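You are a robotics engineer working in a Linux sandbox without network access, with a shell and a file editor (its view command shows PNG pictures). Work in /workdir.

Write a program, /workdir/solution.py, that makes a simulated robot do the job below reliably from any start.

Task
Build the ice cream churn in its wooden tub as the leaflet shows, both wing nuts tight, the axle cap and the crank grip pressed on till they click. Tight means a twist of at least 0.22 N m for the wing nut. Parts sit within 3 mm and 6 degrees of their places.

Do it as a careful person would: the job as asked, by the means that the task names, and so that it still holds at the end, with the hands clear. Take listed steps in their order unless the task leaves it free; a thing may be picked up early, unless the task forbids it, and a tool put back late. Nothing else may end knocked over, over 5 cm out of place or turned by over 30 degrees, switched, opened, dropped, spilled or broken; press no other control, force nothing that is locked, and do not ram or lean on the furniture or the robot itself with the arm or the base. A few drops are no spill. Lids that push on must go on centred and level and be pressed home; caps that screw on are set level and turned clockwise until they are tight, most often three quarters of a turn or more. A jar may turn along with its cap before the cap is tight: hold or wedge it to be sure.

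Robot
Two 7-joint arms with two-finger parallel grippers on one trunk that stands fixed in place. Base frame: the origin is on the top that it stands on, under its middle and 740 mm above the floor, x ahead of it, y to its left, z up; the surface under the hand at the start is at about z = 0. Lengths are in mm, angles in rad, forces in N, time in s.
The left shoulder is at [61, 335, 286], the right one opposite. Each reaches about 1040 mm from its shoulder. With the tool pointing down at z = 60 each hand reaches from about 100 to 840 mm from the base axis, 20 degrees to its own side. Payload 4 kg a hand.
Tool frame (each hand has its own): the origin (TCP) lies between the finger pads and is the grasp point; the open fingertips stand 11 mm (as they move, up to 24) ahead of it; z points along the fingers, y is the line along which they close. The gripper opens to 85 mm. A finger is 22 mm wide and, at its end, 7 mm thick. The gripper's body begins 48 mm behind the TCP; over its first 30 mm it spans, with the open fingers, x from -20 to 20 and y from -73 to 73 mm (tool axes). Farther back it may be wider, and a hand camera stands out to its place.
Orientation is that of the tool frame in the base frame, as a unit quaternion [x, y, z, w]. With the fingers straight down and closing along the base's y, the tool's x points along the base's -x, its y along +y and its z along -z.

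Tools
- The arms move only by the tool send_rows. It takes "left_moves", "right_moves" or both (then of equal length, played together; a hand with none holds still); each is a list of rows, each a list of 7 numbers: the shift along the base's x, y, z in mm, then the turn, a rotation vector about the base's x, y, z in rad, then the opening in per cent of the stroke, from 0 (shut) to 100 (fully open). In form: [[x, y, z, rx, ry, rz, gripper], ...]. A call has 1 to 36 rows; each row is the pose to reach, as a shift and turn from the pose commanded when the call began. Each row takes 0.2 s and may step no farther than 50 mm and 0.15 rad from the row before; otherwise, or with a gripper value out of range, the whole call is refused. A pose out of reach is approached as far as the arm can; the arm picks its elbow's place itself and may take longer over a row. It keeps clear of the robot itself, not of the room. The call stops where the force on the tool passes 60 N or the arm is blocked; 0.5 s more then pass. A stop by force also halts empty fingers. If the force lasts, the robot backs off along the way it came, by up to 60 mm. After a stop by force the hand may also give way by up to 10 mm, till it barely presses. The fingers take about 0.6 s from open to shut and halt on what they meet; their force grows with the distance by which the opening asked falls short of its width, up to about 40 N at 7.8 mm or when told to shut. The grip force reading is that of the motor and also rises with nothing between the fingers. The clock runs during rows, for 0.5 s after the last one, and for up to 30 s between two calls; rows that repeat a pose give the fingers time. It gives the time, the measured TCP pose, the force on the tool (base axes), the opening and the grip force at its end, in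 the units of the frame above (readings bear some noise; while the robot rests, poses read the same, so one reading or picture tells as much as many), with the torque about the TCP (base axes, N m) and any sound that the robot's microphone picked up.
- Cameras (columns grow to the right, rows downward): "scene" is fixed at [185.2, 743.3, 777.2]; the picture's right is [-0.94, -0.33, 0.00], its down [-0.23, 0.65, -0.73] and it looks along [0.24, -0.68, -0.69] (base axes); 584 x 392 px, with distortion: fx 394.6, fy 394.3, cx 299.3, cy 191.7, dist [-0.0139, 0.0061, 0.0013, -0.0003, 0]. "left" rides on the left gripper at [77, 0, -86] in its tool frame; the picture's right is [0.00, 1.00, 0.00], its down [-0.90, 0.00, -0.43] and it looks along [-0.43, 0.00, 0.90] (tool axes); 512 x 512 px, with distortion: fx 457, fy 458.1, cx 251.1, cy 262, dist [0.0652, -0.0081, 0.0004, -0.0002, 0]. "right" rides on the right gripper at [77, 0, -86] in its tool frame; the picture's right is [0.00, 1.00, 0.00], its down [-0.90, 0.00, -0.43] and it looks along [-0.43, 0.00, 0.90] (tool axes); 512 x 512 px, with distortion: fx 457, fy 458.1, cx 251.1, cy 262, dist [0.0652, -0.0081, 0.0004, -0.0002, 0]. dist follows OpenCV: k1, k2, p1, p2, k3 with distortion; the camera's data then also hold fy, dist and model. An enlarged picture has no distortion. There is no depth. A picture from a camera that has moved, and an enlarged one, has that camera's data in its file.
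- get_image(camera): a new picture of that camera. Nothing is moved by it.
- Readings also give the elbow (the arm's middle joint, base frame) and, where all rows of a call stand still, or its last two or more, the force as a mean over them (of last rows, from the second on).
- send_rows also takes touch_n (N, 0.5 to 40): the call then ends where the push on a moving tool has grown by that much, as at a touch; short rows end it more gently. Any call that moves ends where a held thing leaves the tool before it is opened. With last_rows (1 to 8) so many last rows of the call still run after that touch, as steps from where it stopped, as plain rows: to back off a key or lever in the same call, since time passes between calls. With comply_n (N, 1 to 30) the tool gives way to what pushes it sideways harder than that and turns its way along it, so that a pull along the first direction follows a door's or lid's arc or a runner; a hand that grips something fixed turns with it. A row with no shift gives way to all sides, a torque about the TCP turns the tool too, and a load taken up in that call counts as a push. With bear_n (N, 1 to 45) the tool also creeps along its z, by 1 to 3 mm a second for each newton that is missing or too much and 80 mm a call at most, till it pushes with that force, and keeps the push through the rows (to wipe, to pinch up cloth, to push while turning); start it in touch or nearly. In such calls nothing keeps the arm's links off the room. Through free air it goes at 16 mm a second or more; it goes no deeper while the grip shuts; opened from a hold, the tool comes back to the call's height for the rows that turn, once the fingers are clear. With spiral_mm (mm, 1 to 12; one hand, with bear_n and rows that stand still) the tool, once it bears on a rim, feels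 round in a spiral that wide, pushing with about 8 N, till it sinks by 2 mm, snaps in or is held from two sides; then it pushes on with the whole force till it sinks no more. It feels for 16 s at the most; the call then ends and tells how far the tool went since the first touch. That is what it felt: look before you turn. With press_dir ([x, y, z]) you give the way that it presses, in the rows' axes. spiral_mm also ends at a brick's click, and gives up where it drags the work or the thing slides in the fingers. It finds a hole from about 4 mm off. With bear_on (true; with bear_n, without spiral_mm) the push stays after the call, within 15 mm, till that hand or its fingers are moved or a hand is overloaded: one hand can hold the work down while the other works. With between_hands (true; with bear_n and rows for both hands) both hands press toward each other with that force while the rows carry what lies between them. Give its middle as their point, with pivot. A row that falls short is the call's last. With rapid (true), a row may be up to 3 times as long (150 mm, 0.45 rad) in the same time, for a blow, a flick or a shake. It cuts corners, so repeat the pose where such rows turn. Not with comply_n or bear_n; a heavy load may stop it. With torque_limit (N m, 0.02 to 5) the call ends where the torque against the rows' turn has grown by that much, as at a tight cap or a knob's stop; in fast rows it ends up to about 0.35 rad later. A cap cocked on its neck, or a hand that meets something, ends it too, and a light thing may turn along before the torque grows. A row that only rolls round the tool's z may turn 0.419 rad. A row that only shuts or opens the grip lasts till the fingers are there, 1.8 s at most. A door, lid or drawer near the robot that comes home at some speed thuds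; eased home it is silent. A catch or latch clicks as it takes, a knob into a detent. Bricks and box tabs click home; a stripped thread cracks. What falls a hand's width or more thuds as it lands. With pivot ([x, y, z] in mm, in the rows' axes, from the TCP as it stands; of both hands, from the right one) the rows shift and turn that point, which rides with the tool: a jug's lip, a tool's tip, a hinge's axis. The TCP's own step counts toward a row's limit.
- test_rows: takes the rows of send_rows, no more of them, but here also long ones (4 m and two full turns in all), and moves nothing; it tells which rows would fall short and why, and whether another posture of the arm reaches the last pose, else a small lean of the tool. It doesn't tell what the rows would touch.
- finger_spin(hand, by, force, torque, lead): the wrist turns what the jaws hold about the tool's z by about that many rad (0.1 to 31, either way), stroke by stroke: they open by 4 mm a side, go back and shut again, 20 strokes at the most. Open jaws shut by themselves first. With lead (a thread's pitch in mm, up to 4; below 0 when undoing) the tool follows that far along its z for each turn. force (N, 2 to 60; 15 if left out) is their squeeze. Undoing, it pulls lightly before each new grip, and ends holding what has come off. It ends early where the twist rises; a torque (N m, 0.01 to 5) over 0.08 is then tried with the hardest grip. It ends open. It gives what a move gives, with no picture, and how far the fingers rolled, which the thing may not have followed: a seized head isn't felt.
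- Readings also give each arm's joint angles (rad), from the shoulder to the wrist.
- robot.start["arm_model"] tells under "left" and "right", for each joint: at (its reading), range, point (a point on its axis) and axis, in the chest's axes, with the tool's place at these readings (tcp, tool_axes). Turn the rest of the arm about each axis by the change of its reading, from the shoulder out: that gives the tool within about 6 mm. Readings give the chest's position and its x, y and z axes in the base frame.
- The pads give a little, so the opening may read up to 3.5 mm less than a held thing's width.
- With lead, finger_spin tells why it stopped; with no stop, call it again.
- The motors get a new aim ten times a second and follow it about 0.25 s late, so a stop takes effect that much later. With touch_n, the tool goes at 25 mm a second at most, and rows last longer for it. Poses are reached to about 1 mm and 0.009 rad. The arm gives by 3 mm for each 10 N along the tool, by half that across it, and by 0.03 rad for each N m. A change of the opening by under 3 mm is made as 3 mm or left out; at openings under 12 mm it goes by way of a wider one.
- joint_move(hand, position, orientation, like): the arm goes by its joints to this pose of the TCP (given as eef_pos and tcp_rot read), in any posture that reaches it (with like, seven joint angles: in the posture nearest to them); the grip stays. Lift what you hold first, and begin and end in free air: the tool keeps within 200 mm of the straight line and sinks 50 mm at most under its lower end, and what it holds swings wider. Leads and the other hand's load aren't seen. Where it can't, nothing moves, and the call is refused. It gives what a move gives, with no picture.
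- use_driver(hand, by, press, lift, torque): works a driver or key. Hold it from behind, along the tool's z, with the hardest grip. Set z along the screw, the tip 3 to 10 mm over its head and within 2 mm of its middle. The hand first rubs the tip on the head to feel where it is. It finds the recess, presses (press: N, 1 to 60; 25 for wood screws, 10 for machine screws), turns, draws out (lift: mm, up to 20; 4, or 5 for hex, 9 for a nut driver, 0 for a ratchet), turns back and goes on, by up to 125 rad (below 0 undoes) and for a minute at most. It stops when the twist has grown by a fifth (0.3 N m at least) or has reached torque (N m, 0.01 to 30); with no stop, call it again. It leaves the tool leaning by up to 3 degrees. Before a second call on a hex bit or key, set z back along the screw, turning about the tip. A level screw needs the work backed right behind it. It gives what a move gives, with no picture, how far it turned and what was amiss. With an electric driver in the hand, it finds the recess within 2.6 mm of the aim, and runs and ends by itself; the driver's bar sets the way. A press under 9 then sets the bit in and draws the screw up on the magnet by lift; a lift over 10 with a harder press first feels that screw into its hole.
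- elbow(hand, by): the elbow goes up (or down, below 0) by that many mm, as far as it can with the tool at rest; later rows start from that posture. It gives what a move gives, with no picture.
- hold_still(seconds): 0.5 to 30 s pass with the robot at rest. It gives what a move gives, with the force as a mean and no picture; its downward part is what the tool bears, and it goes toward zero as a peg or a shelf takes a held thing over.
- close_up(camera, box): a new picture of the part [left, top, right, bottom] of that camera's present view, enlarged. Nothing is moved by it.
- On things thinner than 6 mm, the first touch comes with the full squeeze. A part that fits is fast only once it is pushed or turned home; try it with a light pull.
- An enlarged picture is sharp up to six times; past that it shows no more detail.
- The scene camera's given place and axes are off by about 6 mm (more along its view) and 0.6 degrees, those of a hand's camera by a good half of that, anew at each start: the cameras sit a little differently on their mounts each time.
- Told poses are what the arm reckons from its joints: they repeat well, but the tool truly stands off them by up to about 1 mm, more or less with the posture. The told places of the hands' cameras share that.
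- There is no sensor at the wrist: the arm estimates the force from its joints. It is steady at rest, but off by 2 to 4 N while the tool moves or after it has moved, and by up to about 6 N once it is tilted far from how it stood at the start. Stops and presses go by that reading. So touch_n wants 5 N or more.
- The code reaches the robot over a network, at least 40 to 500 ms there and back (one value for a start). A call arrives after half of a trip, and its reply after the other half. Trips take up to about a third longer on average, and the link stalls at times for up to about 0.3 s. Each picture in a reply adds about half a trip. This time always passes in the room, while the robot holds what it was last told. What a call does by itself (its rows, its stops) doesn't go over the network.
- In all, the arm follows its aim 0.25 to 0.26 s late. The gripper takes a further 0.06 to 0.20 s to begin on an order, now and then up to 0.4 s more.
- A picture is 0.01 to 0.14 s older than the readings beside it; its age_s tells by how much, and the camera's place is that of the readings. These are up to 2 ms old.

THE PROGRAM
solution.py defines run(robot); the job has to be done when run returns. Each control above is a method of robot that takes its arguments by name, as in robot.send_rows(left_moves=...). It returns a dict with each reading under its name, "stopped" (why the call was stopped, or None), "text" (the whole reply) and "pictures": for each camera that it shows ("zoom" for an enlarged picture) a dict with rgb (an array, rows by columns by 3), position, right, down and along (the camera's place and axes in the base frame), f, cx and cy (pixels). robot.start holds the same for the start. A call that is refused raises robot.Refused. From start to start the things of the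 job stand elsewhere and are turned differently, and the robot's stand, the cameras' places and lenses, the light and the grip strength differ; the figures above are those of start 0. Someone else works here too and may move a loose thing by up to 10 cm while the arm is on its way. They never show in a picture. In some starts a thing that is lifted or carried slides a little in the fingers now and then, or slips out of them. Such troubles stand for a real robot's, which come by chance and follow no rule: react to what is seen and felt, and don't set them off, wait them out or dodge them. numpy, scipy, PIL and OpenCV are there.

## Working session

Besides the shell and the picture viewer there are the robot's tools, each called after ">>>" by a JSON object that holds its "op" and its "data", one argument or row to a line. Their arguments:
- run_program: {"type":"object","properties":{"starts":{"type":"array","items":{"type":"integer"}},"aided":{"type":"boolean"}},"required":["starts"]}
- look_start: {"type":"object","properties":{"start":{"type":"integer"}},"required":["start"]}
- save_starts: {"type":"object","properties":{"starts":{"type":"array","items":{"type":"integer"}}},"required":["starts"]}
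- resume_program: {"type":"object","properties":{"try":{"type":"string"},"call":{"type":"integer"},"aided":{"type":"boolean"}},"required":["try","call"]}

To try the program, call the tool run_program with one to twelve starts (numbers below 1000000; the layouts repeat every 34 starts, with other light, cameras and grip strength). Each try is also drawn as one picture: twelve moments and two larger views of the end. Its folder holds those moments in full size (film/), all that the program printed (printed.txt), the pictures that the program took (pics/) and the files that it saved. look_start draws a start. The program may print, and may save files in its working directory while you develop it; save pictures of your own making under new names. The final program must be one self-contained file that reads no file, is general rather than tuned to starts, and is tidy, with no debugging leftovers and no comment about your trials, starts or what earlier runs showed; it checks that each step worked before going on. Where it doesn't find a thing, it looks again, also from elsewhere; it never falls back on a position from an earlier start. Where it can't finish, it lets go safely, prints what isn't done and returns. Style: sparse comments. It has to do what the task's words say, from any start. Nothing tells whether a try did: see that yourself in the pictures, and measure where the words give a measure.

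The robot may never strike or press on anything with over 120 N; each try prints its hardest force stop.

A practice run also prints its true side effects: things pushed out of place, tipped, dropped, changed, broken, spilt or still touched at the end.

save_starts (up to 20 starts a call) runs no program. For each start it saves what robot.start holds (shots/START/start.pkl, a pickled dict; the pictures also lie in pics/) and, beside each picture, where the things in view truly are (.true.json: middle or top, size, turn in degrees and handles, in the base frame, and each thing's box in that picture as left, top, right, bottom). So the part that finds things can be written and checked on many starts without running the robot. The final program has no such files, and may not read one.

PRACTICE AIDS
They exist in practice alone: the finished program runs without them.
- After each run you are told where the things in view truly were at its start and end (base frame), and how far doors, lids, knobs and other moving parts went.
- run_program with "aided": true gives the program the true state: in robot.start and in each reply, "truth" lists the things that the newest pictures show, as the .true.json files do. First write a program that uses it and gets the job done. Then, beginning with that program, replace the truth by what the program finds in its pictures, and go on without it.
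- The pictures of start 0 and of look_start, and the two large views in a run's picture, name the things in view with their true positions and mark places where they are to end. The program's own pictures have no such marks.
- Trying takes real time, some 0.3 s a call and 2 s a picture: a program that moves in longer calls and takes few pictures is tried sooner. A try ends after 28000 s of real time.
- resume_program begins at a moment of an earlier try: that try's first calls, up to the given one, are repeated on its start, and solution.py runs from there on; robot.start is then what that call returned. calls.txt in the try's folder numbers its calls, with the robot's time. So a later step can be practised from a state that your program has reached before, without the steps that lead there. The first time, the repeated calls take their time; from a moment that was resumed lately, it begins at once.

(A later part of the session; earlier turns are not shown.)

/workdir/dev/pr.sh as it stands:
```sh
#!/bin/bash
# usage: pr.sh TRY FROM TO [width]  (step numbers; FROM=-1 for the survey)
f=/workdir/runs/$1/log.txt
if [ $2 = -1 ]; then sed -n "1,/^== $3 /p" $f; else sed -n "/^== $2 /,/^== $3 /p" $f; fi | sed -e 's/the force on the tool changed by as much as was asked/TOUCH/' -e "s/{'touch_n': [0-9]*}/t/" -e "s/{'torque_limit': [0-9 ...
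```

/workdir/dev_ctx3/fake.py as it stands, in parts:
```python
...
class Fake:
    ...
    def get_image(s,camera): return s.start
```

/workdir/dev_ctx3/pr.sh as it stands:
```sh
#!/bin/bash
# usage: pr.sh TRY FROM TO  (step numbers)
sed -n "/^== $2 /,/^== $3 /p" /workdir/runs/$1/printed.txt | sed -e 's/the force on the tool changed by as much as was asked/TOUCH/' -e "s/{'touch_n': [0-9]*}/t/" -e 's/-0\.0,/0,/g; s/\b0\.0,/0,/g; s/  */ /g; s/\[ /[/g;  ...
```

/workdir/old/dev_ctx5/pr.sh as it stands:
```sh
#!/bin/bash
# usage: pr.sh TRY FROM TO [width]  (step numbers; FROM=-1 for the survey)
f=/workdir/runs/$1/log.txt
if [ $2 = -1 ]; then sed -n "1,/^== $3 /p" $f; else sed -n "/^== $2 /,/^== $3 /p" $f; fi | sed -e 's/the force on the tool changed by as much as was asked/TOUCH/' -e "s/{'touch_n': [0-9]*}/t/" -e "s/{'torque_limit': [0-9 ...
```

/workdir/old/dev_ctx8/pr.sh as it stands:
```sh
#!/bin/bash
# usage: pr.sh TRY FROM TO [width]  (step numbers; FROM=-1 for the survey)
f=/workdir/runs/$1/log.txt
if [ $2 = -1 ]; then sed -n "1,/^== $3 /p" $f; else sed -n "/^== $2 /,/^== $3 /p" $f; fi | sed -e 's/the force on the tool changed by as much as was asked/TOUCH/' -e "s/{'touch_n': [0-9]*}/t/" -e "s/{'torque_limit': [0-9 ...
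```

```bash
cd /workdir; bash dev/pr.sh 032_start15 0 1 190 | sed -n 1,75p
```

```text
== 0 freezer block
 plan freezer block right cost=3.3 w=48 tilt=0/0 from [333 162 0 0 0 -116.] to [261 50 12 0 0 -90.] cpu=26
 calibrate 3 [-2.58 4.11 1.67 -0.02 0.11 0.47] [194.9 49.95 0 0 0 -90.07] true-est=[0.1 0.1 -0.1] yaw=-90.0 tilt=0
126 #86 approach r [0,0,0,0.0] tcp=[228.9 29.1 350.2] F=[-0.2,0.4,-0.3] w=64.0 
 [48] locate_approach freezerblock d=[0.8 -0.2 0 0 0 0.4] sc=0.51>0.92/68 at [333.8 161.4 0 0 0 -115.6] true-est=[0.2 -0.4 0.5] yaw=-116.0 tilt=0
 rel=1.23
130 #89 approach r [41.3,-20.1,-67.9,0.0] tcp=[334 161.1 170.2] F=[-1.1,0.4,1.0] w=64.3 
 [49] approach freezerblock d=[-0.2 0 -1 0 0 0] sc=0.72>0.86/135 at [333.6 161.4 -1 0 0 -115.7] true-est=[0.4 -0.4 1.5] yaw=-116.0 tilt=0
132 #91 approach r [-0.3,0.3,-41.9,-0.0] t tcp=[333.5 161.5 128.2] F=[0.1,0.4,1.4] w=64.0 
134 #92 pick r [0,0,0,0.0] tcp=[333.5 161.5 128.5] F=[0.1,0.4,1.5] w=48.0 
136 #93 lift_clear r [0,0,30.0,0.0] t part=[333.8 160.7 30.9] F=[-0.1,1.2,-0.9] w=24.0 the held thing left the tool 
!! TROUBLE Lost the freezer block left the fingers ['glide','rows','call','call']
138 #94 back_off r [0,0,0,0.0] tcp=[333.7 161.1 160.2] F=[0.6,1.4,-1.0] w=31.9 
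140 #95 back_off r [-0.1,0.2,24.5,0.0] tcp=[333.7 160.9 184.3] F=[0.7,1.5,-1.4] w=31.9 
141 #96 lift_clear r [0,-0.1,30.3,0.0] t tcp=[333.8 161.2 214.7] F=[-1.3,-1.2,-2.0] w=31.9 
 scan right [322 134 270.] True 1
 [50] confirm freezerblock d=[-5.5 26.2 24 10.8 126.8 -127.2] sc=0.36>0.90/121 at [307.2 144.9 24 72.8 66.9 -72.8] true-est=[0.3 1.3 0] yaw=-95.0 tilt=90
 rel=1.11 of 5 lean=90
 scanned 1.7 s; missing []
 plan freezer block right cost=8.7 w=22 tilt=19/21 from [307 145 24 66 -71 66.] to [444 109 24 -23 -85 -24.] cpu=33
 [51] locate_approach freezerblock d=[-0.5 0.5 0 0 0 0.7] sc=0.90>0.93/76 at [306.7 145.4 24 66.2 -71.2 66.2] true-est=[0.1 0.9 0] yaw=-95.0 tilt=90
 rel=1.13
163 #102 approach r [-3.7,-40.2,-58.0,0.0] tcp=[306.3 139 77.9] F=[0.7,0.3,-0.8] w=37.9 
 [52] approach freezerblock d=[0.5 -1.4 2.1 0 0 -0.5] sc=0.88>0.92/89 at [307.1 144 26.1 65.8 -71.4 65.8] true-est=[0.2 2.2 -2.1] yaw=-95.0 tilt=90
166 #104 approach r [-0.8,-15.0,-39.5,-0.0] t tcp=[305.5 124.1 38.5] F=[-0.6,-0.4,0.4] w=37.9 
167 #105 pick r [0,0,0,0.0] tcp=[305.5 124 38.3] F=[-0.7,-0.8,0.8] w=22.1 
173 #106 lift_clear r [0,-0.1,139.8,0.0] t part=[307.6 143.7 164] F=[-0.4,-0.6,-3.5] w=22.1 
 [53] measure_hold freezerblock d=[0.1 0 -0.1 0 0.5 0.2] sc=0.89>0.90/88 at [307.7 143.6 163.8 65.4 -71.2 65.8] true-est=[-0.1 1.6 -0.3] yaw=83.0 tilt=90
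175 #108 swing r J part=[306.8 143.9 214.8] F=[0.7,-0.4,-3.0] w=22.1 
190 #109 swing r J part=[443.2 109.4 213.8] F=[-0.5,0.5,-0.8] w=22.1 
192 #110 swing r J part=[443.5 108.9 54] F=[0.7,0.8,0.5] w=22.1 
 [54] measure_hold freezerblock d=[0.1 0 -0.1 -0.1 0.3 -0.3] sc=0.84>0.90/88 at [443.5 108.9 53.9 -22.3 -85 -23.8] true-est=[1.4 -1.3 -0.3] yaw=149.0 tilt=88
194 #112 put_down r [0,0,-24.1,-0.0] t part=[443.3 109.3 29.9] F=[0.8,0.3,0.1] w=22.1 
196 #113 put_down r [0.1,-0.2,-8.0,-0.0] t part=[443.8 108.8 23.7] F=[0.4,-0.5,2.6] w=22.1 
197 #114 back_off r [0,0,0,0.0] tcp=[427.2 118.4 37.4] F=[0.9,0.4,1.1] w=30.0 
198 #115 back_off r [7.5,-4.2,22.5,0.0] tcp=[434.3 113.9 60.2] F=[-0.3,1.9,-1.0] w=30.0 
200 #116 lift_clear r [0,-0.2,30.2,0.0] t tcp=[434.5 113.9 90.5] F=[0.3,0.6,-1.0] w=30.0 
 scan right [373 117 270.] True 1
 [55] confirm freezerblock d=[74.3 -45.9 24 -45.7 -77.6 0] sc=0.36>0.87/120 at [445.5 108 24 -110.1 30 110.1] true-est=[0 -1.2 0] yaw=150.0 tilt=90
 rel=1.12 of 5 lean=90
 [56] confirm freezerblock d=[32 -21.7 24 -45.8 -77.5 0.2] sc=0.38>0.92/120 at [444.9 107.5 24 -110.1 30 110.1] true-est=[0.6 -0.7 0] yaw=150.0 tilt=90
 rel=1.13 of 5 lean=90
 scanned 3.4 s; missing []
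 plan freezer block right cost=5.9 w=22 tilt=16/74 from [445 107 24 -110 30 110.] to [417 -69 0 0 0 120.] cpu=39
 [57] locate_approach freezerblock d=[-106.6 62.7 0 0 0 179.9] sc=0.91>0.94/65 at [338.3 170.1 24 23.9 87.7 -23.9] true-est=[-5.7 3.1 0] yaw=150.0 tilt=90
 rel=0.95
224 #123 approach r [119.6,-70.2,-53.4,3.1] tcp=[424.9 119.4 79.4] F=[-2.1,1.0,0.7] w=37.9 
 [58] approach freezerblock d=[0.1 -0.2 2 0 0 0.4] sc=0.92>0.89/99 at [338.4 170 26 23.6 87.7 -23.6] true-est=[-6.1 2.9 -2] yaw=150.0 tilt=90
227 #125 approach r [-9.3,5.9,-40.5,0.0] t tcp=[415.4 125.2 38.6] F=[0,-0.5,2.4] w=37.9 
228 #126 pick r [0,0,0,0.0] tcp=[415.5 125.1 38.6] F=[0.1,-0.6,2.4] w=22.1 
230 #127 lift_clear r [0,0,29.9,-0.0] t part=[338.6 170.6 54.3] F=[0.1,0.5,-2.8] w=22.1 
 [59] measure_hold freezerblock d=[0 -0.1 -0.5 -0.2 0.4 0.2] sc=0.88>0.94/83 at [338.9 170.8 55.5 24.2 88 -23.6] true-est=[-6.4 3.4 -1] yaw=-8.0 tilt=90
235 #129 swing r J part=[338.4 171.3 286.3] F=[0.2,0,-1.6] w=22.1 
240 #130 swing r J part=[436.8 80.2 231.6] F=[0,2.1,-0.7] w=22.1 
244 #131 swing r J part=[417.7 -69 210.9] F=[-1.7,2.1,0.3] w=22.1 
246 #132 swing r J part=[417.7 -68.3 29.1] F=[-0.3,2.7,1.1] w=22.1 
 [60] measure_hold freezerblock d=[0 0 0.3 0.1 -0.6 0.1] sc=0.86>0.89/83 at [417.2 -67.6 28.9 0.8 -0.5 120.1] true-est=[0.4 0.4 -6.4] yaw=120.0 tilt=179
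248 #134 put_down r [-0.2,-0.1,-23.3,-0.0] t part=[417.2 -68.6 7.2] F=[-1.2,1.0,4.6] w=22.1 
250 #135 put_down r [0.2,-0.1,-8.9,0.0] t part=[417.2 -68.7 7.2] F=[-0.6,1.4,4.0] w=22.1 TOUCH 
251 #136 back_off r [0,0,0,0.0] tcp=[424.5 -81.2 96] F=[-0.7,1.5,2.8] w=30.0 
252 #137 back_off r [11.6,-20.1,6.3,-0.0] tcp=[436.1 -101.3 102.6] F=[-0.5,3.1,1.4] w=30.0 
254 #138 lift_clear r [0.1,0,50.0,-0.0] t tcp=[436.1 -101.7 152] F=[-0.1,1.1,-0.4] w=30.0 
 plan freezer block right cost=1.9 w=48 tilt=0/0 from [417 -69 0 0 0 -60.] to [261 50 12 0 0 -90.] cpu=41
 [61] locate_approach freezerblock d=[0.2 -1.5 0 0 0 -0.3] sc=0.50>0.72/68 at [417.6 -70.2 0 0 0 -60.3] true-est=[0.4 1.2 0.5] yaw=120.0 tilt=180
 rel=0.96
261 #142 approach r [39.1,21.2,-68.0,-0.0] tcp=[417.1 -69.6 170.3] F=[-1.5,-0.2,0.1] w=64.0 
 [62] approach freezerblock d=[-0.5 0.9 1.3 0 0 0.2] sc=0.13>0.59/135 at [417.1 -69.3 1.3 0 0 -60.1] true-est=[0.9 0.3 -0.8] yaw=120.0 tilt=180
264 #144 approach r [-0.2,0.5,-41.9,-0.0] t tcp=[417 -69.9 128.6] F=[-0.3,0.4,1.5] w=64.0 
265 #145 pick r [0,0,0,0.0] tcp=[417.1 -69.9 128.7] F=[-0.2,-0.5,0.9] w=48.0 
267 #146 lift_clear r [-0.1,-0.2,30.1,0.0] t part=[417.1 -69.3 30.7] F=[-0.3,1.1,-2.7] w=48.0 
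 [63] measure_hold freezerblock d=[-1.5 0 -3.5 0 0.1 -0.3] sc=0.56>0.80/161 at [416.3 -70.1 34.2 0.3 0.2 -60] true-est=[1.8 1.4 -3.7] yaw=120.0 tilt=180
271 #148 swing r J part=[416 -70.2 265] F=[0.1,0.6,-3.8] w=48.0 
275 #149 swing r J part=[205.8 49.9 263.6] F=[0.1,-0.3,-2.0] w=48.0 
277 #150 swing r J part=[205.6 50 129.2] F=[-1.9,1.0,-0.4] w=48.0 
 [64] measure_hold freezerblock d=[1.3 0 -1.4 0 -0.4 0.4] sc=0.75>0.80/163 at [206.2 50 130.5 -0.2 0.3 -90.5] true-est=[1.4 0 -5] yaw=90.0 tilt=180
```

```bash
cd /workdir; bash dev/pr.sh 032_start25 1 2 190 | sed -n 1,45p; echo ......; bash dev/pr.sh 032_start17 -1 0 190 | grep -E "can|draw|tub" | head -20
```

```text
......
 scan left [353 70 452.] False 14
 [4] confirm creamcan d=[-0.1 0.8 0 0 0 0] sc=0.12>0.22/201 at [646.2 160.4 0 0 0 0] true-est=[-116.2 -497.4 0] yaw=167.0 tilt=0
 scanned 7.5 s; missing ['cream can','bridge','wing nut','small gear','large gear','crank','crank grip','axle cap']
 scan left [335 -170 447.] False 8
 [21] confirm creamcan d=[1.5 1 0 0 0 0] sc=0.15>0.20/174 at [575.4 -369.1 0 0 0 0] true-est=[-45.4 32.1 0] yaw=167.0 tilt=0
 scanned 2.4 s; missing ['cream can','bridge','wing nut','large gear','crank','crank grip']
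 scan left [681 -117 443.] False 6
 scanned 5.2 s; missing ['cream can','bridge']
 scan left [756 105 444.] False 2
 scanned 1.8 s; missing ['cream can']
 scan left [541 -236 336.] True 1
 [41] confirm creamcan d=[-0.7 -1.3 128 0 180 0] sc=0.79>0.82/149 at [530.1 -339.5 128 0 180 0] true-est=[-0.1 2.5 0] yaw=167.0 tilt=0
 scanned 1.2 s; missing []
91 #65 draw_tub l [0,0,0,0.0] tcp=[519.1 -90 230.5] F=[0,-1.2,1.2] w=24.4 
96 #66 draw_tub l [0.1,-0.2,-109.9,-0.0] t tcp=[519.4 -90.5 121.4] F=[-0.6,0.1,2.4] w=24.4 
97 #67 draw_tub l [0,0,0,0.0] tcp=[519.6 -90.5 121.2] F=[-0.2,0.1,2.0] w=8.4 
100 #68 draw_tub l [-28.1,-11.8,0.2,0.0] t tcp=[496.9 -98.3 121.2] F=[6.3,4.3,0.6] w=8.4 
 [42] measure_tub tub d=[0.8 0.8 0 0 0 0.7] sc=0.45>0.49/420 at [574 -67 0 0 0 0.7] true-est=[2 4 -0.1] yaw=1.0 tilt=0
```

```bash
cd /workdir; bash dev/pr.sh 032_start22 9 11 190 | sed -n 8,90p
```

```text
825 #473 pick r [0,0,0,0.0] tcp=[354.9 242 24.3] F=[1.1,0.8,1.5] w=40.0 
826 #474 lift_clear r [0,0,30.1,0.0] t part=[354.6 241.5 31.6] F=[0.9,0.9,-1.1] w=40.0 
 [138] measure_hold smallgear d=[0 0.1 0.8 0 0.1 -0.1] sc=0.40>0.67/268 at [354.6 241.5 30.8 0 -0.1 15.8] true-est=[-0.6 -0.5 -0.8] yaw=-164.0 tilt=0
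828 #476 swing r J part=[355.5 241.4 80.8] F=[2.2,0.2,0.3] w=40.0 
832 #477 swing r J part=[331.3 -155.1 222.9] F=[4.2,2.4,0.8] w=40.0 
 [139] measure_hold smallgear d=[0 0 0.1 0 0 -0.1] sc=0.63>0.64/268 at [331.4 -155.3 222.8 -0.3 0.2 -29.7] true-est=[-0.4 0.2 0.2] yaw=150.0 tilt=0
 [140] track_churn bridge d=[0 0.8 0 0 0 -0.1] sc=0.72>0.78/176 at [345.3 -99.9 160 0 0 -90] true-est=[-0.3 0.9 -0.5] yaw=-90.0 tilt=0
 [141] pinpoint paddle d=[0.1 0.2 0 0 0 -0.3] sc=0.67>0.81/30 at [345.6 -100.7 16.5 0 0 -30.2] true-est=[-0.6 -0.3 0] yaw=150.0 tilt=0
834 #481 aim r [14.2,54.3,0.2,-0.0] part=[345.6 -99.8 222.9] F=[0.9,-0.8,0.8] w=40.0 
 [142] measure_hold smallgear d=[0 0 0 0 0 -0.] sc=0.63>0.63/268 at [345.6 -99.9 222.9 0.1 -0.5 -30.1] true-est=[-0.6 -0.1 0.1] yaw=150.0 tilt=0
837 #483 enter r [0.1,-0.5,-30.9,-0.0] t part=[345.9 -100.9 191.7] F=[1.0,1.5,1.4] w=40.0 
839 #484 enter r [-0.2,0.3,-8.3,0.0] t part=[345.2 -100.8 183.5] F=[1.2,1.1,1.6] w=40.0 
840 #485 settle r [-0.1,-0.1,-7.1,0.0] t part=[345.5 -100.9 176.5] F=[1.4,1.2,1.3] w=40.0 
842 #486 back_off r [0,0,0,0.0] tcp=[345.6 -100.8 200.7] F=[1.5,1.2,1.4] w=48.0 
843 #487 back_off r [0.2,-0.2,24.0,-0.0] tcp=[345.3 -100.9 225] F=[1.4,-1.0,0.1] w=48.0 
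 [143] measure smallgear d=[0.2 -0.4 0.7 -0.4 0 -0.1] sc=0.34>0.68/268 at [345.7 -101.2 177.2 -0.5 0.2 -30.2] true-est=[-0.7 0.2 0.8] yaw=150.0 tilt=0
845 #489 lift_clear r [-0.1,-0.1,30.1,-0.0] t tcp=[345.2 -101 254.9] F=[0.1,0.5,-0.4] w=48.0 
== 10 large gear
 plan large gear right cost=3.7 w=18 tilt=0/0 from [332 -362 0 0 0 179.] to [345 -148 178 0 0 -180.] cpu=69
846 #490 approach r [0,0,0,0.0] tcp=[345.2 -101 254.6] F=[0.1,0.5,-0.5] w=33.9 
 [144] locate_approach largegear d=[2 0 0 0 0 -0.1] sc=0.09>0.82/496 at [333.5 -361.8 0 0 0 178.7] true-est=[-0.5 0.8 0] yaw=-1.0 tilt=0
 rel=1.49
856 #495 approach r [3.0,44.7,-67.9,-0.0] tcp=[333.4 -361.5 81.8] F=[0.3,-1.8,1.2] w=33.9 
 [145] approach largegear d=[-0.1 0.1 0.1 0 0 0] sc=0.63>0.68/498 at [333.4 -361.7 0.1 0 0 178.7] true-est=[-0.4 0.7 -0.1] yaw=-1.0 tilt=0
859 #497 approach r [-0.1,0,-42.1,-0.0] t tcp=[333.2 -361.6 39.6] F=[2.2,2.2,1.8] w=33.9 
860 #498 pick r [0,0,0,0.0] tcp=[333.3 -361.6 39.7] F=[2.4,2.2,1.9] w=17.9 
862 #499 lift_clear r [-0.1,0.2,30.0,-0.0] t part=[333.1 -362 30.7] F=[3.8,2.3,-0.9] w=17.9 
 [146] measure_hold largegear d=[0.1 0 0.2 0 -0.2 0] sc=0.57>0.58/347 at [333.1 -362.2 30.5 -0.1 0.7 178.6] true-est=[-0.1 0.1 0.5] yaw=-1.0 tilt=0
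866 #501 swing r J part=[332.8 -362.9 191.4] F=[1.5,1.8,-1.7] w=17.9 
868 #502 swing r J part=[345.3 -202.5 232.5] F=[3.9,-1.1,-0.1] w=17.9 
 [147] measure_hold largegear d=[0 0 0 0 -0.1 0] sc=0.55>0.55/348 at [345.2 -202.6 232.6 0 -0.4 -180] true-est=[-0.2 -0.5 -0.6] yaw=0.0 tilt=0
 [148] track_churn bridge d=[0 0.8 0 0 0 0] sc=0.83>0.92/131 at [345.4 -99.1 160 0 0 -90] true-est=[-0.4 0.1 -0.5] yaw=-90.0 tilt=0
 [149] pinpoint bridge d=[0.1 -0.1 0 0 0 0] sc=0.75>0.81/32 at [345.4 -99.2 160 0 0 -90] true-est=[-0.4 0.2 -0.5] yaw=-90.0 tilt=0
871 #506 aim r [0.1,55.4,0.4,0.0] part=[345.4 -146.9 233.4] F=[2.0,-1.3,-0.1] w=17.9 
 [150] measure_hold largegear d=[0 0 -0.1 0 0 0.1] sc=0.55>0.55/348 at [345.5 -146.9 233.4 0.4 0 -179.7] true-est=[-0.5 -0.1 -0.4] yaw=0.0 tilt=1
874 #508 enter r [0,-0.1,-18.2,-0.0] t part=[345.4 -147.4 214.2] F=[2.7,0.7,2.8] w=17.9 
875 #509 enter r [-0.1,0.3,-8.0,0.0] t part=[345.8 -147.4 207.4] F=[0.6,2.0,0.4] w=17.9 
877 #510 enter r [-0.1,0.1,-15.1,0.0] t part=[345.3 -147.1 192.1] F=[1.2,0.6,1.7] w=17.9 
879 #511 enter r [0,-0.1,-8.4,-0.0] t part=[345.6 -147.2 187.4] F=[3.8,1.1,1.5] w=17.9 TOUCH 
880 #512 enter r [-0.1,0.1,3.6,0.0] part=[345.6 -147.3 190.6] F=[1.3,3.4,-0.2] w=17.9 
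882 #513 enter r [0,-0.2,-7.3,0.0] t part=[345.8 -147.5 187.6] F=[1.5,0,1.7] w=17.9 TOUCH 
883 #514 enter r [-0.1,0.1,3.4,-0.1] part=[345 -147 190.6] F=[1.5,-1.4,-0.1] w=17.9 
885 #515 enter r [0.3,-0.1,-7.3,-0.0] t part=[345.8 -147 187.1] F=[1.9,-0.7,1.3] w=17.9 TOUCH 
886 #516 enter r [-0.2,0.1,3.9,0.1] part=[344.7 -147.2 190.6] F=[-0.1,1.4,1.7] w=17.9 
888 #517 enter r [0.5,-0.2,-7.3,-0.0] t part=[345.6 -147.5 187.8] F=[0.9,2.3,3.6] w=17.9 TOUCH 
889 #518 enter r [-0.1,0,3.2,-0.2] part=[345.4 -147.3 190.8] F=[1.5,1.2,-1.8] w=17.9 
890 #519 enter r [0.1,0.1,-7.4,-0.0] t part=[345.5 -147.1 187.4] F=[1.0,0.7,3.3] w=17.9 TOUCH 
891 #520 enter r [-0.2,0,3.6,0.2] part=[345.3 -147.2 190.6] F=[1.5,1.1,0.6] w=17.9 
893 #521 enter r [0.2,-0.1,-7.3,0.0] t part=[345.7 -147.1 187.2] F=[1.1,-0.1,0.7] w=17.9 TOUCH 
894 #522 enter r [0,0.1,3.8,-0.2] part=[345.2 -147.6 190.5] F=[1.4,0.5,-2.1] w=17.9 
896 #523 enter r [0.2,0.1,-7.3,-0.0] t part=[345.2 -147.5 187.6] F=[2.0,0.3,1.5] w=17.9 TOUCH 
897 #524 enter r [0,0,3.4,0.3] part=[345.3 -147.1 191] F=[1.5,0.4,-2.4] w=17.9 
899 #525 enter r [0.1,-0.1,-7.5,0.0] t part=[345.5 -147 187.4] F=[1.9,1.8,2.1] w=17.9 TOUCH 
!! TROUBLE Trouble the large gear does not go in ['insert','enter']
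901 #526 lift_clear r [0,0.1,30.0,0.0] t part=[345 -147.1 217.6] F=[1.8,1.6,-2.5] w=17.9 
905 #527 swing r J part=[335.4 -108.5 306.4] F=[2.9,3.1,-0.2] w=17.9 
 [151] measure_tub tub d=[-0.2 -2 0 0 0 -0.1] sc=0.62>0.82/156 at [344.9 -100.2 0 0 0 -89.9] true-est=[0.1 0.2 -0.1] yaw=-90.0 tilt=0
910 #529 swing r J part=[345.6 -204.5 231.8] F=[1.2,3.3,0.5] w=17.9 
 [152] measure_hold largegear d=[0 0 0 0 0.1 -0.1] sc=0.54>0.54/347 at [345.6 -204.6 231.8 0.2 -0.1 -179.8] true-est=[-0.6 0.5 0.2] yaw=0.0 tilt=1
 [153] track_churn bridge d=[0.3 1.6 0 0 0 0.1] sc=0.66>0.91/131 at [345.6 -99.6 160 0 0 -90] true-est=[-0.6 0.6 -0.5] yaw=-90.0 tilt=0
 [154] pinpoint bridge d=[0.1 0 0 0 0 0] sc=0.77>0.81/32 at [345.7 -99.6 160 0 0 -90] true-est=[-0.7 0.6 -0.5] yaw=-90.0 tilt=0
912 #533 aim r [0.2,56.7,0.9,0.0] part=[345.5 -146.6 233.2] F=[1.3,0,1.0] w=17.9 
 [155] measure_hold largegear d=[0 0 -0.1 0 0.1 0] sc=0.55>0.55/346 at [345.5 -146.6 233.3 0.2 0.2 -179.9] true-est=[-0.5 -0.4 -0.3] yaw=0.0 tilt=1
915 #535 enter r [0.2,-0.6,-18.3,0.0] t part=[345.3 -147.8 215.3] F=[3.1,0.9,2.8] w=17.9 
917 #536 enter r [0.1,0.3,-8.7,-0.0] t part=[345.9 -147.5 206.9] F=[2.3,2.7,0.5] w=17.9 
918 #537 enter r [-0.2,0,-14.6,-0.0] t part=[345.3 -147.9 191.7] F=[0.4,2.9,2.0] w=17.9 
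920 #538 enter r [0.1,0.1,-8.2,-0.0] t part=[345.6 -147.7 187.3] F=[1.1,1.8,2.0] w=17.9 TOUCH 
921 #539 enter r [-0.1,0.1,3.7,0.0] part=[345.8 -148 191] F=[1.9,1.6,0.4] w=17.9 
923 #540 enter r [0,0,-7.5,0.0] t part=[345.6 -147.5 187.1] F=[2.1,-0.8,1.4] w=17.9 TOUCH 
924 #541 enter r [0.1,0.1,3.9,-0.1] part=[345.7 -148 190.9] F=[1.5,1.0,0.8] w=17.9 
926 #542 enter r [-0.1,0,-7.4,-0.0] t part=[345.7 -148 187.3] F=[2.0,0.5,1.9] w=17.9 TOUCH 
927 #543 enter r [0,0.1,3.7,0.1] part=[345.9 -148.2 190.7] F=[2.4,-0.1,-0.9] w=17.9 
928 #544 enter r [-0.1,0.1,-7.3,-0.0] t part=[345.9 -147.9 187.1] F=[0.7,1.8,0.9] w=17.9 TOUCH 
930 #545 enter r [0,0,3.9,-0.2] part=[345.6 -147.5 190.8] F=[0.9,1.4,-0.1] w=17.9 
931 #546 enter r [0,-0.2,-7.4,-0.0] t part=[345.8 -147.5 187.2] F=[1.9,2.1,2.4] w=17.9 TOUCH 
932 #547 enter r [0,-0.1,3.8,0.2] part=[345.9 -147.6 190.9] F=[0.4,1.6,-1.6] w=17.9 
934 #548 enter r [-0.1,0,-7.4,-0.0] t part=[345.7 -147.3 187.5] F=[2.4,1.1,2.2] w=17.9 TOUCH 
935 #549 enter r [0,-0.1,3.5,-0.2] part=[345.9 -148 190.4] F=[1.5,3.2,-0.3] w=17.9 
937 #550 enter r [-0.1,0.1,-7.2,-0.0] t part=[345.9 -147.5 187.7] F=[1.6,-1.0,2.7] w=17.9 TOUCH 
938 #551 enter r [-0.1,-0.1,3.3,0.3] part=[345.7 -147.5 191] F=[2.1,1.4,-0.3] w=17.9 
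940 #552 enter r [0.1,0,-7.5,0.0] t part=[345.9 -147.5 187.6] F=[1.1,1.8,3.2] w=17.9 TOUCH 
!! TROUBLE Trouble the large gear does not go in ['insert','enter']
942 #553 lift_clear r [0.2,0.1,30.0,-0.0] t part=[345.4 -147.6 217.2] F=[1.0,1.3,-0.5] w=0.0 the held thing left the tool 
```

```bash
cd /workdir; bash dev/pr.sh 032_start25 0 1 190 | sed -n 1,40p; echo ......; bash dev/pr.sh 032_start26 9 10 200 | sed -n 1,45p; ls runs/032_start25 | head -5;  ls runs/032_start25/pics | sed -n '50,60p'
```

```text
== 0 freezer block
 plan freezer block left cost=2.5 w=48 tilt=0/0 from [388 144 0 0 0 -89.] to [397 -99 12 0 0 -45.] cpu=23
100 #62 approach l [0,0,0,0.0] tcp=[572.1 -138.9 447.6] F=[-0.7,0.1,0.3] w=64.3 
 [42] locate_approach freezerblock d=[1.4 -0.4 0 0 0 0.7] sc=0.47>0.86/68 at [389.7 143.4 0 0 0 -88.6] true-est=[-0.7 0.6 0.5] yaw=-89.0 tilt=0
 rel=1.15
105 #65 approach l [46.4,0.1,-68.3,0.0] tcp=[389.5 143.5 169.7] F=[-0.8,0.3,-0.5] w=64.3 
 [43] approach freezerblock d=[-0.5 -0.2 -0.7 0 0 -0.5] sc=0.45>0.60/140 at [389.2 143.2 -0.7 0 0 -89] true-est=[-0.2 0.8 1.2] yaw=-89.0 tilt=0
108 #67 approach l [-0.4,-0.2,-41.5,-0.0] t tcp=[388.9 143.4 128.6] F=[1.0,-0.6,0.3] w=64.3 
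110 #68 pick l [0,0,0,0.0] tcp=[389.2 143.3 129] F=[1.3,-0.2,0.4] w=48.0 
112 #69 lift_clear l [0,0,30.2,0.0] t part=[389.4 143.4 30.6] F=[0.1,-0.5,-1.4] w=48.0 
 [44] measure_hold freezerblock d=[-1.1 0 1.4 0 -0.5 0] sc=0.49>0.87/163 at [387.3 143.5 29.2 -0.3 0.4 -89] true-est=[1.2 0.6 1.3] yaw=-89.0 tilt=0
117 #71 swing l J part=[387.9 143.8 189.3] F=[0.9,0.4,-2.7] w=48.0 
122 #72 swing l J part=[357.6 -137.1 188.6] F=[-0.3,-0.2,-1.7] w=48.0 
123 #73 swing l J part=[357.9 -137.4 128.9] F=[-0.1,0.4,-1.1] w=48.0 
 [45] measure_hold freezerblock d=[0.1 0 -0.1 0 0.2 -0.4] sc=0.85>0.86/163 at [358.1 -137 129 0.2 0.1 -44.9] true-est=[0.9 1.2 1.5] yaw=-45.0 tilt=0
 [46] track_churn tub d=[0.3 -0.2 0 0 0 0] sc=0.82>0.84/310 at [350.2 -145.4 0 0 0 -45] true-est=[-0.2 0.4 -0.1] yaw=-45.0 tilt=0
126 #76 aim l [38.9,38.7,0.7,-0.0] part=[396.7 -98 130.4] F=[0.7,0.8,-2.0] w=48.0 
 [47] measure_hold freezerblock d=[0.1 0 -0.2 0 -0.1 -0.1] sc=0.83>0.85/163 at [396.9 -98 130.6 0.1 0 -44.9] true-est=[0.1 1.1 0.9] yaw=-45.0 tilt=0
130 #78 enter l [0,-0.3,-51.6,-0.0] t part=[397.2 -99.4 78.3] F=[-0.4,-0.4,-1.6] w=48.0 
132 #79 enter l [-0.1,0,-8.1,-0.0] t part=[396.3 -98.7 71] F=[0.3,-0.2,-1.1] w=48.0 
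135 #80 settle l [-0.1,0.2,-60.4,-0.0] t part=[396.9 -98.5 42] F=[-0.3,0.3,0.7] w=35.2 the held thing left the tool 
!! TROUBLE Lost the freezer block left the fingers ['glide','rows','call','call']
137 #81 back_off l [0,0,0,0.0] tcp=[397.2 -98.2 171.5] F=[0,0.1,0.9] w=43.5 
138 #82 back_off l [-0.1,-0.2,23.9,-0.0] tcp=[397 -98.3 195.9] F=[-0.7,0.1,-0.1] w=43.5 
140 #83 lift_clear l [0,0,30.2,-0.0] t tcp=[396.7 -98.4 226] F=[-0.4,-0.7,-0.3] w=43.5 
 scan left [378 -76 271.] True 1
 scanned 0.1 s; missing ['freezer block']
 scan left [373 -117 271.] True 1
 scanned 0.1 s; missing ['freezer block']
 scan left [269 169 451.] True 1
 scanned 0.1 s; missing ['freezer block']
 scan left [72 -38 451.] True 1
 scanned 0.1 s; missing ['freezer block']
 scan left [408 -328 448.] True 1
 scanned 0.1 s; missing ['freezer block']
 scan left [572 -140 448.] True 1
 scanned 0.1 s; missing ['freezer block']
 scan left [197 -245 342.] True 1
 scanned 0.1 s; missing ['freezer block']
 scan left [45 157 341.] True 1
......
== 9 small gear
 plan small gear left cost=3.5 w=40 tilt=3/3 from [172 -263 0 0 0 -95.] to [348 -216 178 0 0 -74.] cpu=67
 [136] locate_approach smallgear d=[0.9 -1 0 0 0 0.1] sc=0.17>0.73/297 at [172.7 -264.4 0 0 0 -95.1] true-est=[-0.7 -0.6 0] yaw=175.0 tilt=0
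 rel=1.33
853 #492 approach l [-16.0,-47.1,-65.4,0.0] tcp=[174.1 -261.1 66.5] F=[0.7,-0.9,0.2] w=56.3 
 [137] approach smallgear d=[0 0 -0.5 0 0 0] sc=0.61>0.67/282 at [172.7 -264.4 -0.5 0 0 -95.1] true-est=[-0.7 -0.6 0.5] yaw=175.0 tilt=0
856 #494 approach l [-1.0,-2.3,-41.7,0.0] t tcp=[173.2 -262.8 35.7] F=[0.2,0.3,-0.3] w=56.3 
857 #495 pick l [0,0,0,0.0] tcp=[173.2 -262.8 35.7] F=[0.2,0.2,-0.3] w=0.0 
!! TROUBLE Missed the fingers missed the small gear ['build','advance','pick','pick']
858 #496 back_off l [0,0,0,0.0] tcp=[173.2 -262.8 35.7] F=[0.2,0.1,-0.4] w=7.9 
860 #497 back_off l [0.5,1.6,25.2,-0.0] tcp=[173.4 -261.7 61.1] F=[-0.2,-0.1,-0.1] w=7.9 
864 #498 lift_clear l [-0.1,0,201.2,-0.0] t tcp=[173.8 -261.3 131.9] F=[0.4,0.3,-0.5] w=7.9 
 scan left [168 -229 270.] True 1
 [138] confirm smallgear d=[-0.4 0.4 10 -115.3 138.2 0] sc=0.56>0.80/337 at [172.2 -263.6 10 -121.5 132.8 0] true-est=[-0.2 -1.4 0] yaw=175.0 tilt=0
 rel=1.24 of 6 lean=180
 scanned 1.3 s; missing []
 plan small gear left cost=4.4 w=40 tilt=3/3 from [172 -264 0 0 0 -5.] to [348 -216 178 0 0 16.] cpu=68
 [139] locate_approach smallgear d=[0.6 -1.1 0 0 0 -0.1] sc=0.19>0.68/246 at [172.8 -264.7 0 0 0 -5.1] true-est=[-0.8 -0.3 0] yaw=175.0 tilt=0
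 rel=1.24
883 #506 approach l [0.3,-1.0,-2.8,0.0] tcp=[176.4 -265.3 67] F=[1.3,0.2,0.1] w=56.3 
 [140] approach smallgear d=[0.1 0.2 -0.2 0 0 0] sc=0.58>0.67/283 at [173 -264.5 -0.2 0 0 -5.1] true-est=[-1 -0.5 0.2] yaw=175.0 tilt=0
886 #508 approach l [-2.3,0.7,-42.2,0.0] t tcp=[173.8 -265.5 24.5] F=[0.6,0.7,-0.6] w=56.3 
887 #509 pick l [0,0,0,0.0] tcp=[173.6 -265.4 24.4] F=[0.6,0.5,-0.5] w=40.0 
891 #510 lift_clear l [-0.2,-0.1,139.8,-0.0] t part=[172.4 -264.7 89] F=[1.1,-0.1,-1.5] w=40.0 
 [141] measure_hold smallgear d=[-0.1 0 -0.2 0 0 -0.1] sc=0.59>0.61/268 at [172.5 -264.7 89.2 0 0.2 -5.2] true-est=[-0.5 -0.3 -0.2] yaw=175.0 tilt=0
894 #512 swing l J part=[403.5 -215.1 220.2] F=[0.4,0.1,-0.5] w=40.5 
 [142] measure_hold smallgear d=[0.1 0 0.5 -0.1 -0.2 0.9] sc=0.42>0.62/268 at [403.4 -215.2 219.8 -0.2 -0.3 15.3] true-est=[-0.4 0.2 0.2] yaw=-165.0 tilt=0
 [143] track_churn bridge d=[1.5 1.1 0 0 0 0.3] sc=-0.02>0.05/281 at [350.1 -212.9 160 0 0 -43.8] true-est=[7.9 -14.1 -0.5] yaw=-34.0 tilt=0
!! TROUBLE Trouble the tub is not where it was ['insert','aim','track_churn']
897 #515 lift_clear l [0.2,0,30.1,0.0] t part=[403.1 -215 249.8] F=[1.1,-0.3,-1.2] w=40.5 
899 #516 swing l J part=[398.3 -220 261] F=[-0.2,0.9,-0.3] w=40.5 
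900 #517 swing l J part=[393.2 -222.3 272.8] F=[-0.5,0.7,-0.7] w=40.5 
903 #518 swing l J part=[379.1 -220.5 295.1] F=[-1.0,-0.5,0.5] w=40.5 
906 #519 swing l J part=[339 -192.2 327.3] F=[-0.3,-2.2,-0.3] w=40.5 
 [144] measure_tub tub d=[0.6 -1.6 0 0 0 -1.6] sc=0.18>0.25/165 at [350 -217 0 0 0 -45.6] true-est=[9 -11 -0.1] yaw=-34.0 tilt=0
912 #521 swing l J part=[324.3 -216.2 327.3] F=[0,0.7,-2.8] w=40.5 
 [145] measure_tub tub d=[1 -4.5 0 0 0 -0.5] sc=0.15>0.27/152 at [350.5 -219.9 0 0 0 -44.5] true-est=[8.5 -8.1 -0.1] yaw=-34.0 tilt=0
918 #523 swing l J part=[338 -194.1 295] F=[-0.1,0.3,-0.1] w=40.5 
923 #524 swing l J part=[367.1 -197.3 327.5] F=[-0.8,-2.1,0.8] w=40.5 
 [146] measure_tub tub d=[1 -1 0 0 0 -0.7] sc=0.12>0.15/144 at [350.4 -216.4 0 0 0 -44.8] true-est=[8.6 -11.6 -0.1] yaw=-34.0 tilt=0
!! TROUBLE Trouble the tub is not to be seen ['build','advance','insert','measure_tub']
925 #526 lift_clear l [0.1,0.1,29.9,-0.0] t part=[367.1 -197 357.3] F=[-0.5,-0.9,0.8] w=40.5 
928 #527 swing l J part=[64 -159 129.6] F=[1.9,0.2,-1.5] w=40.5 
930 #528 swing l J part=[63.6 -159.2 29.4] F=[-0.2,-0.3,-0.4] w=40.5 
 [147] measure_hold smallgear d=[0 0 0 0 0.1 0.1] sc=0.64>0.65/266 at [63.6 -159.2 29.4 0 0.2 -0.2] true-est=[-0.6 0.2 0.6] yaw=180.0 tilt=0
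calls.txt
dbg001.pkl
dbg001_confirm_freezerblock.jpg
dbg002.pkl
dbg002_confirm_freezerblock.jpg
037_zoom.png
040_left.json
040_left.png
041_zoom.json
041_zoom.png
042_zoom.json
042_zoom.png
043_zoom.json
043_zoom.png
044_zoom.json
044_zoom.png
```

```bash
cd /workdir; sed -n '490,512p' runs/032_start26/calls.txt | cut -c1-260; ls runs/032_start26/film; cat runs/032_start26/printed.txt | head -5; ls runs/032_start26 | grep -v dbg
```

```text
490 851.7 s joint_move
491 851.8 s close_up
492 853.4 s send_rows
493 853.6 s close_up
494 855.7 s send_rows
495 857.1 s send_rows
496 858.2 s send_rows
497 859.6 s send_rows
498 863.8 s send_rows
499 866.4 s joint_move
500 866.5 s get_image
501 867.4 s close_up
502 871.2 s joint_move
503 878.2 s joint_move
504 881.4 s joint_move
505 881.6 s close_up
506 883.1 s send_rows
507 883.2 s close_up
508 885.6 s send_rows
509 886.9 s send_rows
510 891.3 s send_rows
511 891.4 s close_up
512 894.4 s joint_move
00_0s.png
01_48s.png
02_103s.png
03_145s.png
04_206s.png
05_286s.png
06_442s.png
07_611s.png
08_761s.png
09_894s.png
10_1107s.png
11_1295s.png
Trouble: [227s] the paddle needs another grasp.
Trouble: [857s] the fingers missed the small gear.
Trouble: [894s] the tub is not where it was.
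Trouble: [923s] the tub is not to be seen.
Trouble: [958s] the tub is not where it was.
calls.txt
film
film.png
log.txt
pics
printed.txt
solution.py
state_0.pkl
state_1.pkl
state_2.pkl
state_3.pkl
state_4.pkl
state_5.pkl
state_6.pkl
state_7.pkl
state_8.pkl
state_9.pkl
```

View /workdir/runs/032_start26/film.png

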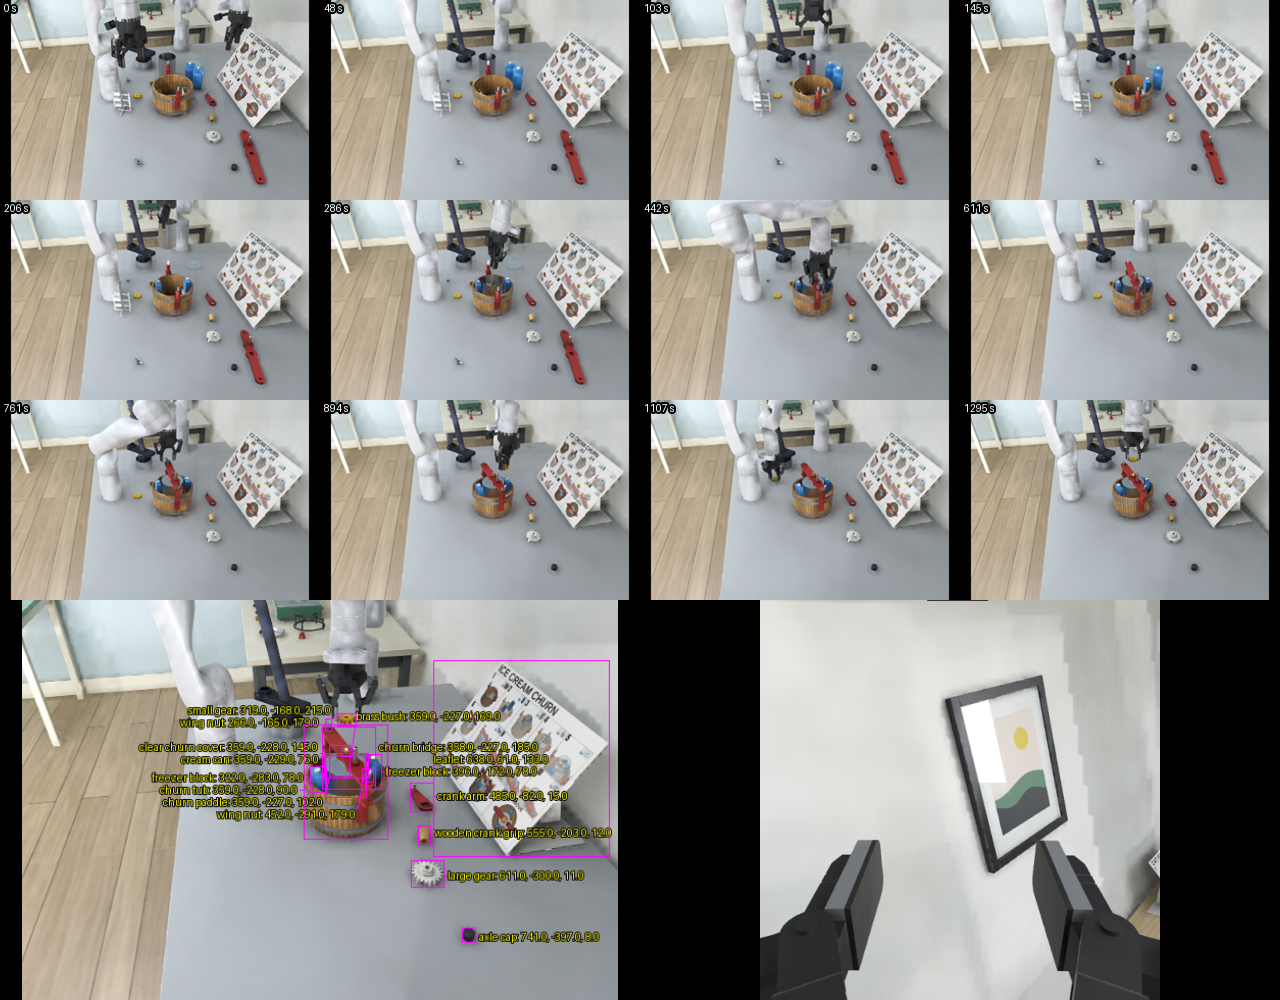

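```bash
cd /workdir; cat > solution.py <<'EOF'
import numpy as np, cv2
def run(robot):
    def show(tag,r):
        print(tag,r['time'],r['left_eef_pos'],r['left_joint angles'],r['left_elbow'],'R',r['right_joint angles'],r.get('stopped'))
        print('   ',[l for l in r.get('text','').split('\n') if not l.startswith(('left_','right_','chest','time'))][:6])
        p=robot.get_image(camera='scene'); cv2.imwrite(f'x_{tag}.png',p['pictures']['scene']['rgb'][...,::-1])
        print('   ',[(t['centre'],t['yaw']) for t in p.get('truth',[]) if 'tub' in t['name']])
    show('a',robot.start)
    r=robot.send_rows(left_moves=[[-1*k/7,-2.3*k/7,-41.7*k/7,0,0,0,66] for k in range(1,8)],touch_n=12); show('b',r)
    r=robot.send_rows(left_moves=[[0,0,0,0,0,0,0]]); show('c',r)
    r=robot.send_rows(left_moves=[[0,0,25,0,0,0,9]]); show('d',r)
    r=robot.send_rows(left_moves=[[0,0,10*k,0,0,0,9] for k in range(1,21)],touch_n=20); show('e',r)
EOF
```

```text
(no output)
```

>>> {"op": "resume_program", "data": {
  "try": "032_start26",
  "call": 493,
  "aided": true
}}

```text
start 26: the program ran to its end; ended at 863 s after 9 calls; force stops 0; side effects: none; picture: runs/033_start26/film.png
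truly, at the start (base frame, mm): freezer block middle [382.0, -32.0, 66.0], turned -166.0 degrees; freezer block middle [324.0, -14.0, 66.0], turned 32.0 degrees; cream can middle [186.0, -23.0, 64.0], turned -127.0 degrees; churn paddle middle [186.0, -386.0, 86.0], turned -154.0 degrees; clear churn cover middle [244.0, 175.0, 11.0], turned -97.0 degrees; churn bridge middle [771.0, -302.0, 26.0], turned 124.0 degrees; brass bush middle [170.0, -143.0, 9.0], turned 128.0 degrees; small gear middle [172.0, -265.0, 5.0], turned 175.0 degrees; large gear middle [611.0, -300.0, 11.0], turned 13.0 degrees; crank arm middle [485.0, -82.0, 15.0], turned 144.0 degrees; wing nut middle [35.0, -183.0, 9.0], turned -42.0 degrees; wing nut middle [443.0, -579.0, 9.0], turned 170.0 degrees; axle cap middle [741.0, -397.0, 8.0], turned 150.0 degrees; wooden crank grip middle [555.0, -203.0, 12.0], turned -61.0 degrees; leaflet middle [638.0, 61.0, 133.0], turned -43.0 degrees; churn tub middle [350.0, -216.0, 90.0], turned -45.0 degrees
truly, at the end (base frame, mm): freezer block middle [302.0, -263.0, 78.0], turned 135.0 degrees; freezer block middle [395.0, -167.0, 78.0], turned -44.0 degrees; cream can middle [349.0, -216.0, 76.0], turned -66.0 degrees; churn paddle middle [348.0, -216.0, 102.0], turned -163.0 degrees; clear churn cover middle [348.0, -216.0, 145.0], turned 174.0 degrees; churn bridge middle [348.0, -215.0, 185.0], turned -44.0 degrees; brass bush middle [348.0, -215.0, 169.0], turned 115.0 degrees; small gear middle [175.0, -266.0, 5.0], turned 175.0 degrees; large gear middle [611.0, -300.0, 11.0], turned 13.0 degrees; crank arm middle [485.0, -82.0, 15.0], turned 144.0 degrees; wing nut middle [268.0, -137.0, 179.0], turned -61.0 degrees; wing nut middle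 [429.0, -293.0, 179.0], turned -99.0 degrees; axle cap middle [741.0, -397.0, 8.0], turned 150.0 degrees; wooden crank grip middle [555.0, -203.0, 12.0], turned -61.0 degrees; churn tub middle [349.0, -215.0, 90.0], turned -44.0 degrees
a 853.6 [174.1, -260.8, 66.6] [1.342, 0.887, -0.033, 1.279, -0.01, 0.925, 0.565] [139.0, 12.9, 552.1] R [0.01, -0.298, 0.0, 0.497, 0.009, 1.203, -0.262] None
    ['2.58 times; it has an f, cx and cy of its own']
    [([349.0, -215.0, 90.0], -44.0)]
b 856.0 [173.0, -262.7, 34.0] [1.361, 0.937, -0.007, 1.288, -0.03, 0.867, 0.569] [136.1, -1.0, 535.0] R [0.01, -0.298, 0.0, 0.497, 0.009, 1.203, -0.262] None
    ["left hand out of reach, approached as far as the arm can: row 7 (row 7: the arm would meet the robot's body; short by 9.0 mm and 0.0 rad)", "left joints allow a turn about the tool's z of: [0.0, -3.84]"]
    [([349.0, -215.0, 90.0], -44.0)]
c 857.7 [173.1, -262.9, 34.3] [1.361, 0.937, -0.007, 1.288, -0.03, 0.866, 0.569] [136.1, -1.0, 535.0] R [0.01, -0.298, 0.0, 0.497, 0.009, 1.203, -0.262] None
    ["left joints allow a turn about the tool's z of: [0.0, -3.84]"]
    [([349.0, -215.0, 90.0], -44.0)]
d 859.2 [173.2, -263.1, 59.7] [1.36, 0.901, -0.01, 1.274, -0.026, 0.918, 0.565] [134.1, 9.0, 547.1] R [0.01, -0.298, 0.0, 0.497, 0.009, 1.203, -0.262] None
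    ["left joints allow a turn about the tool's z of: [0.0, -4.014]"]
    [([349.0, -215.0, 90.0], -44.0)]
e 863.0 [173.5, -263.4, 112.6] [1.356, 0.833, -0.016, 1.227, -0.019, 1.033, 0.559] [131.1, 27.0, 569.0] R [0.01, -0.298, 0.0, 0.497, 0.009, 1.203, -0.262] None
    ['left hand out of reach, approached as far as the arm can: row 6 (row 6: the arm would meet the other arm; short by 6.0 mm and 0.0 rad)', "left joints allow a turn about the tool's z of: [0.0, -4.014]"]
    [([349.0, -215.0, 90.0], -44.0)]
```

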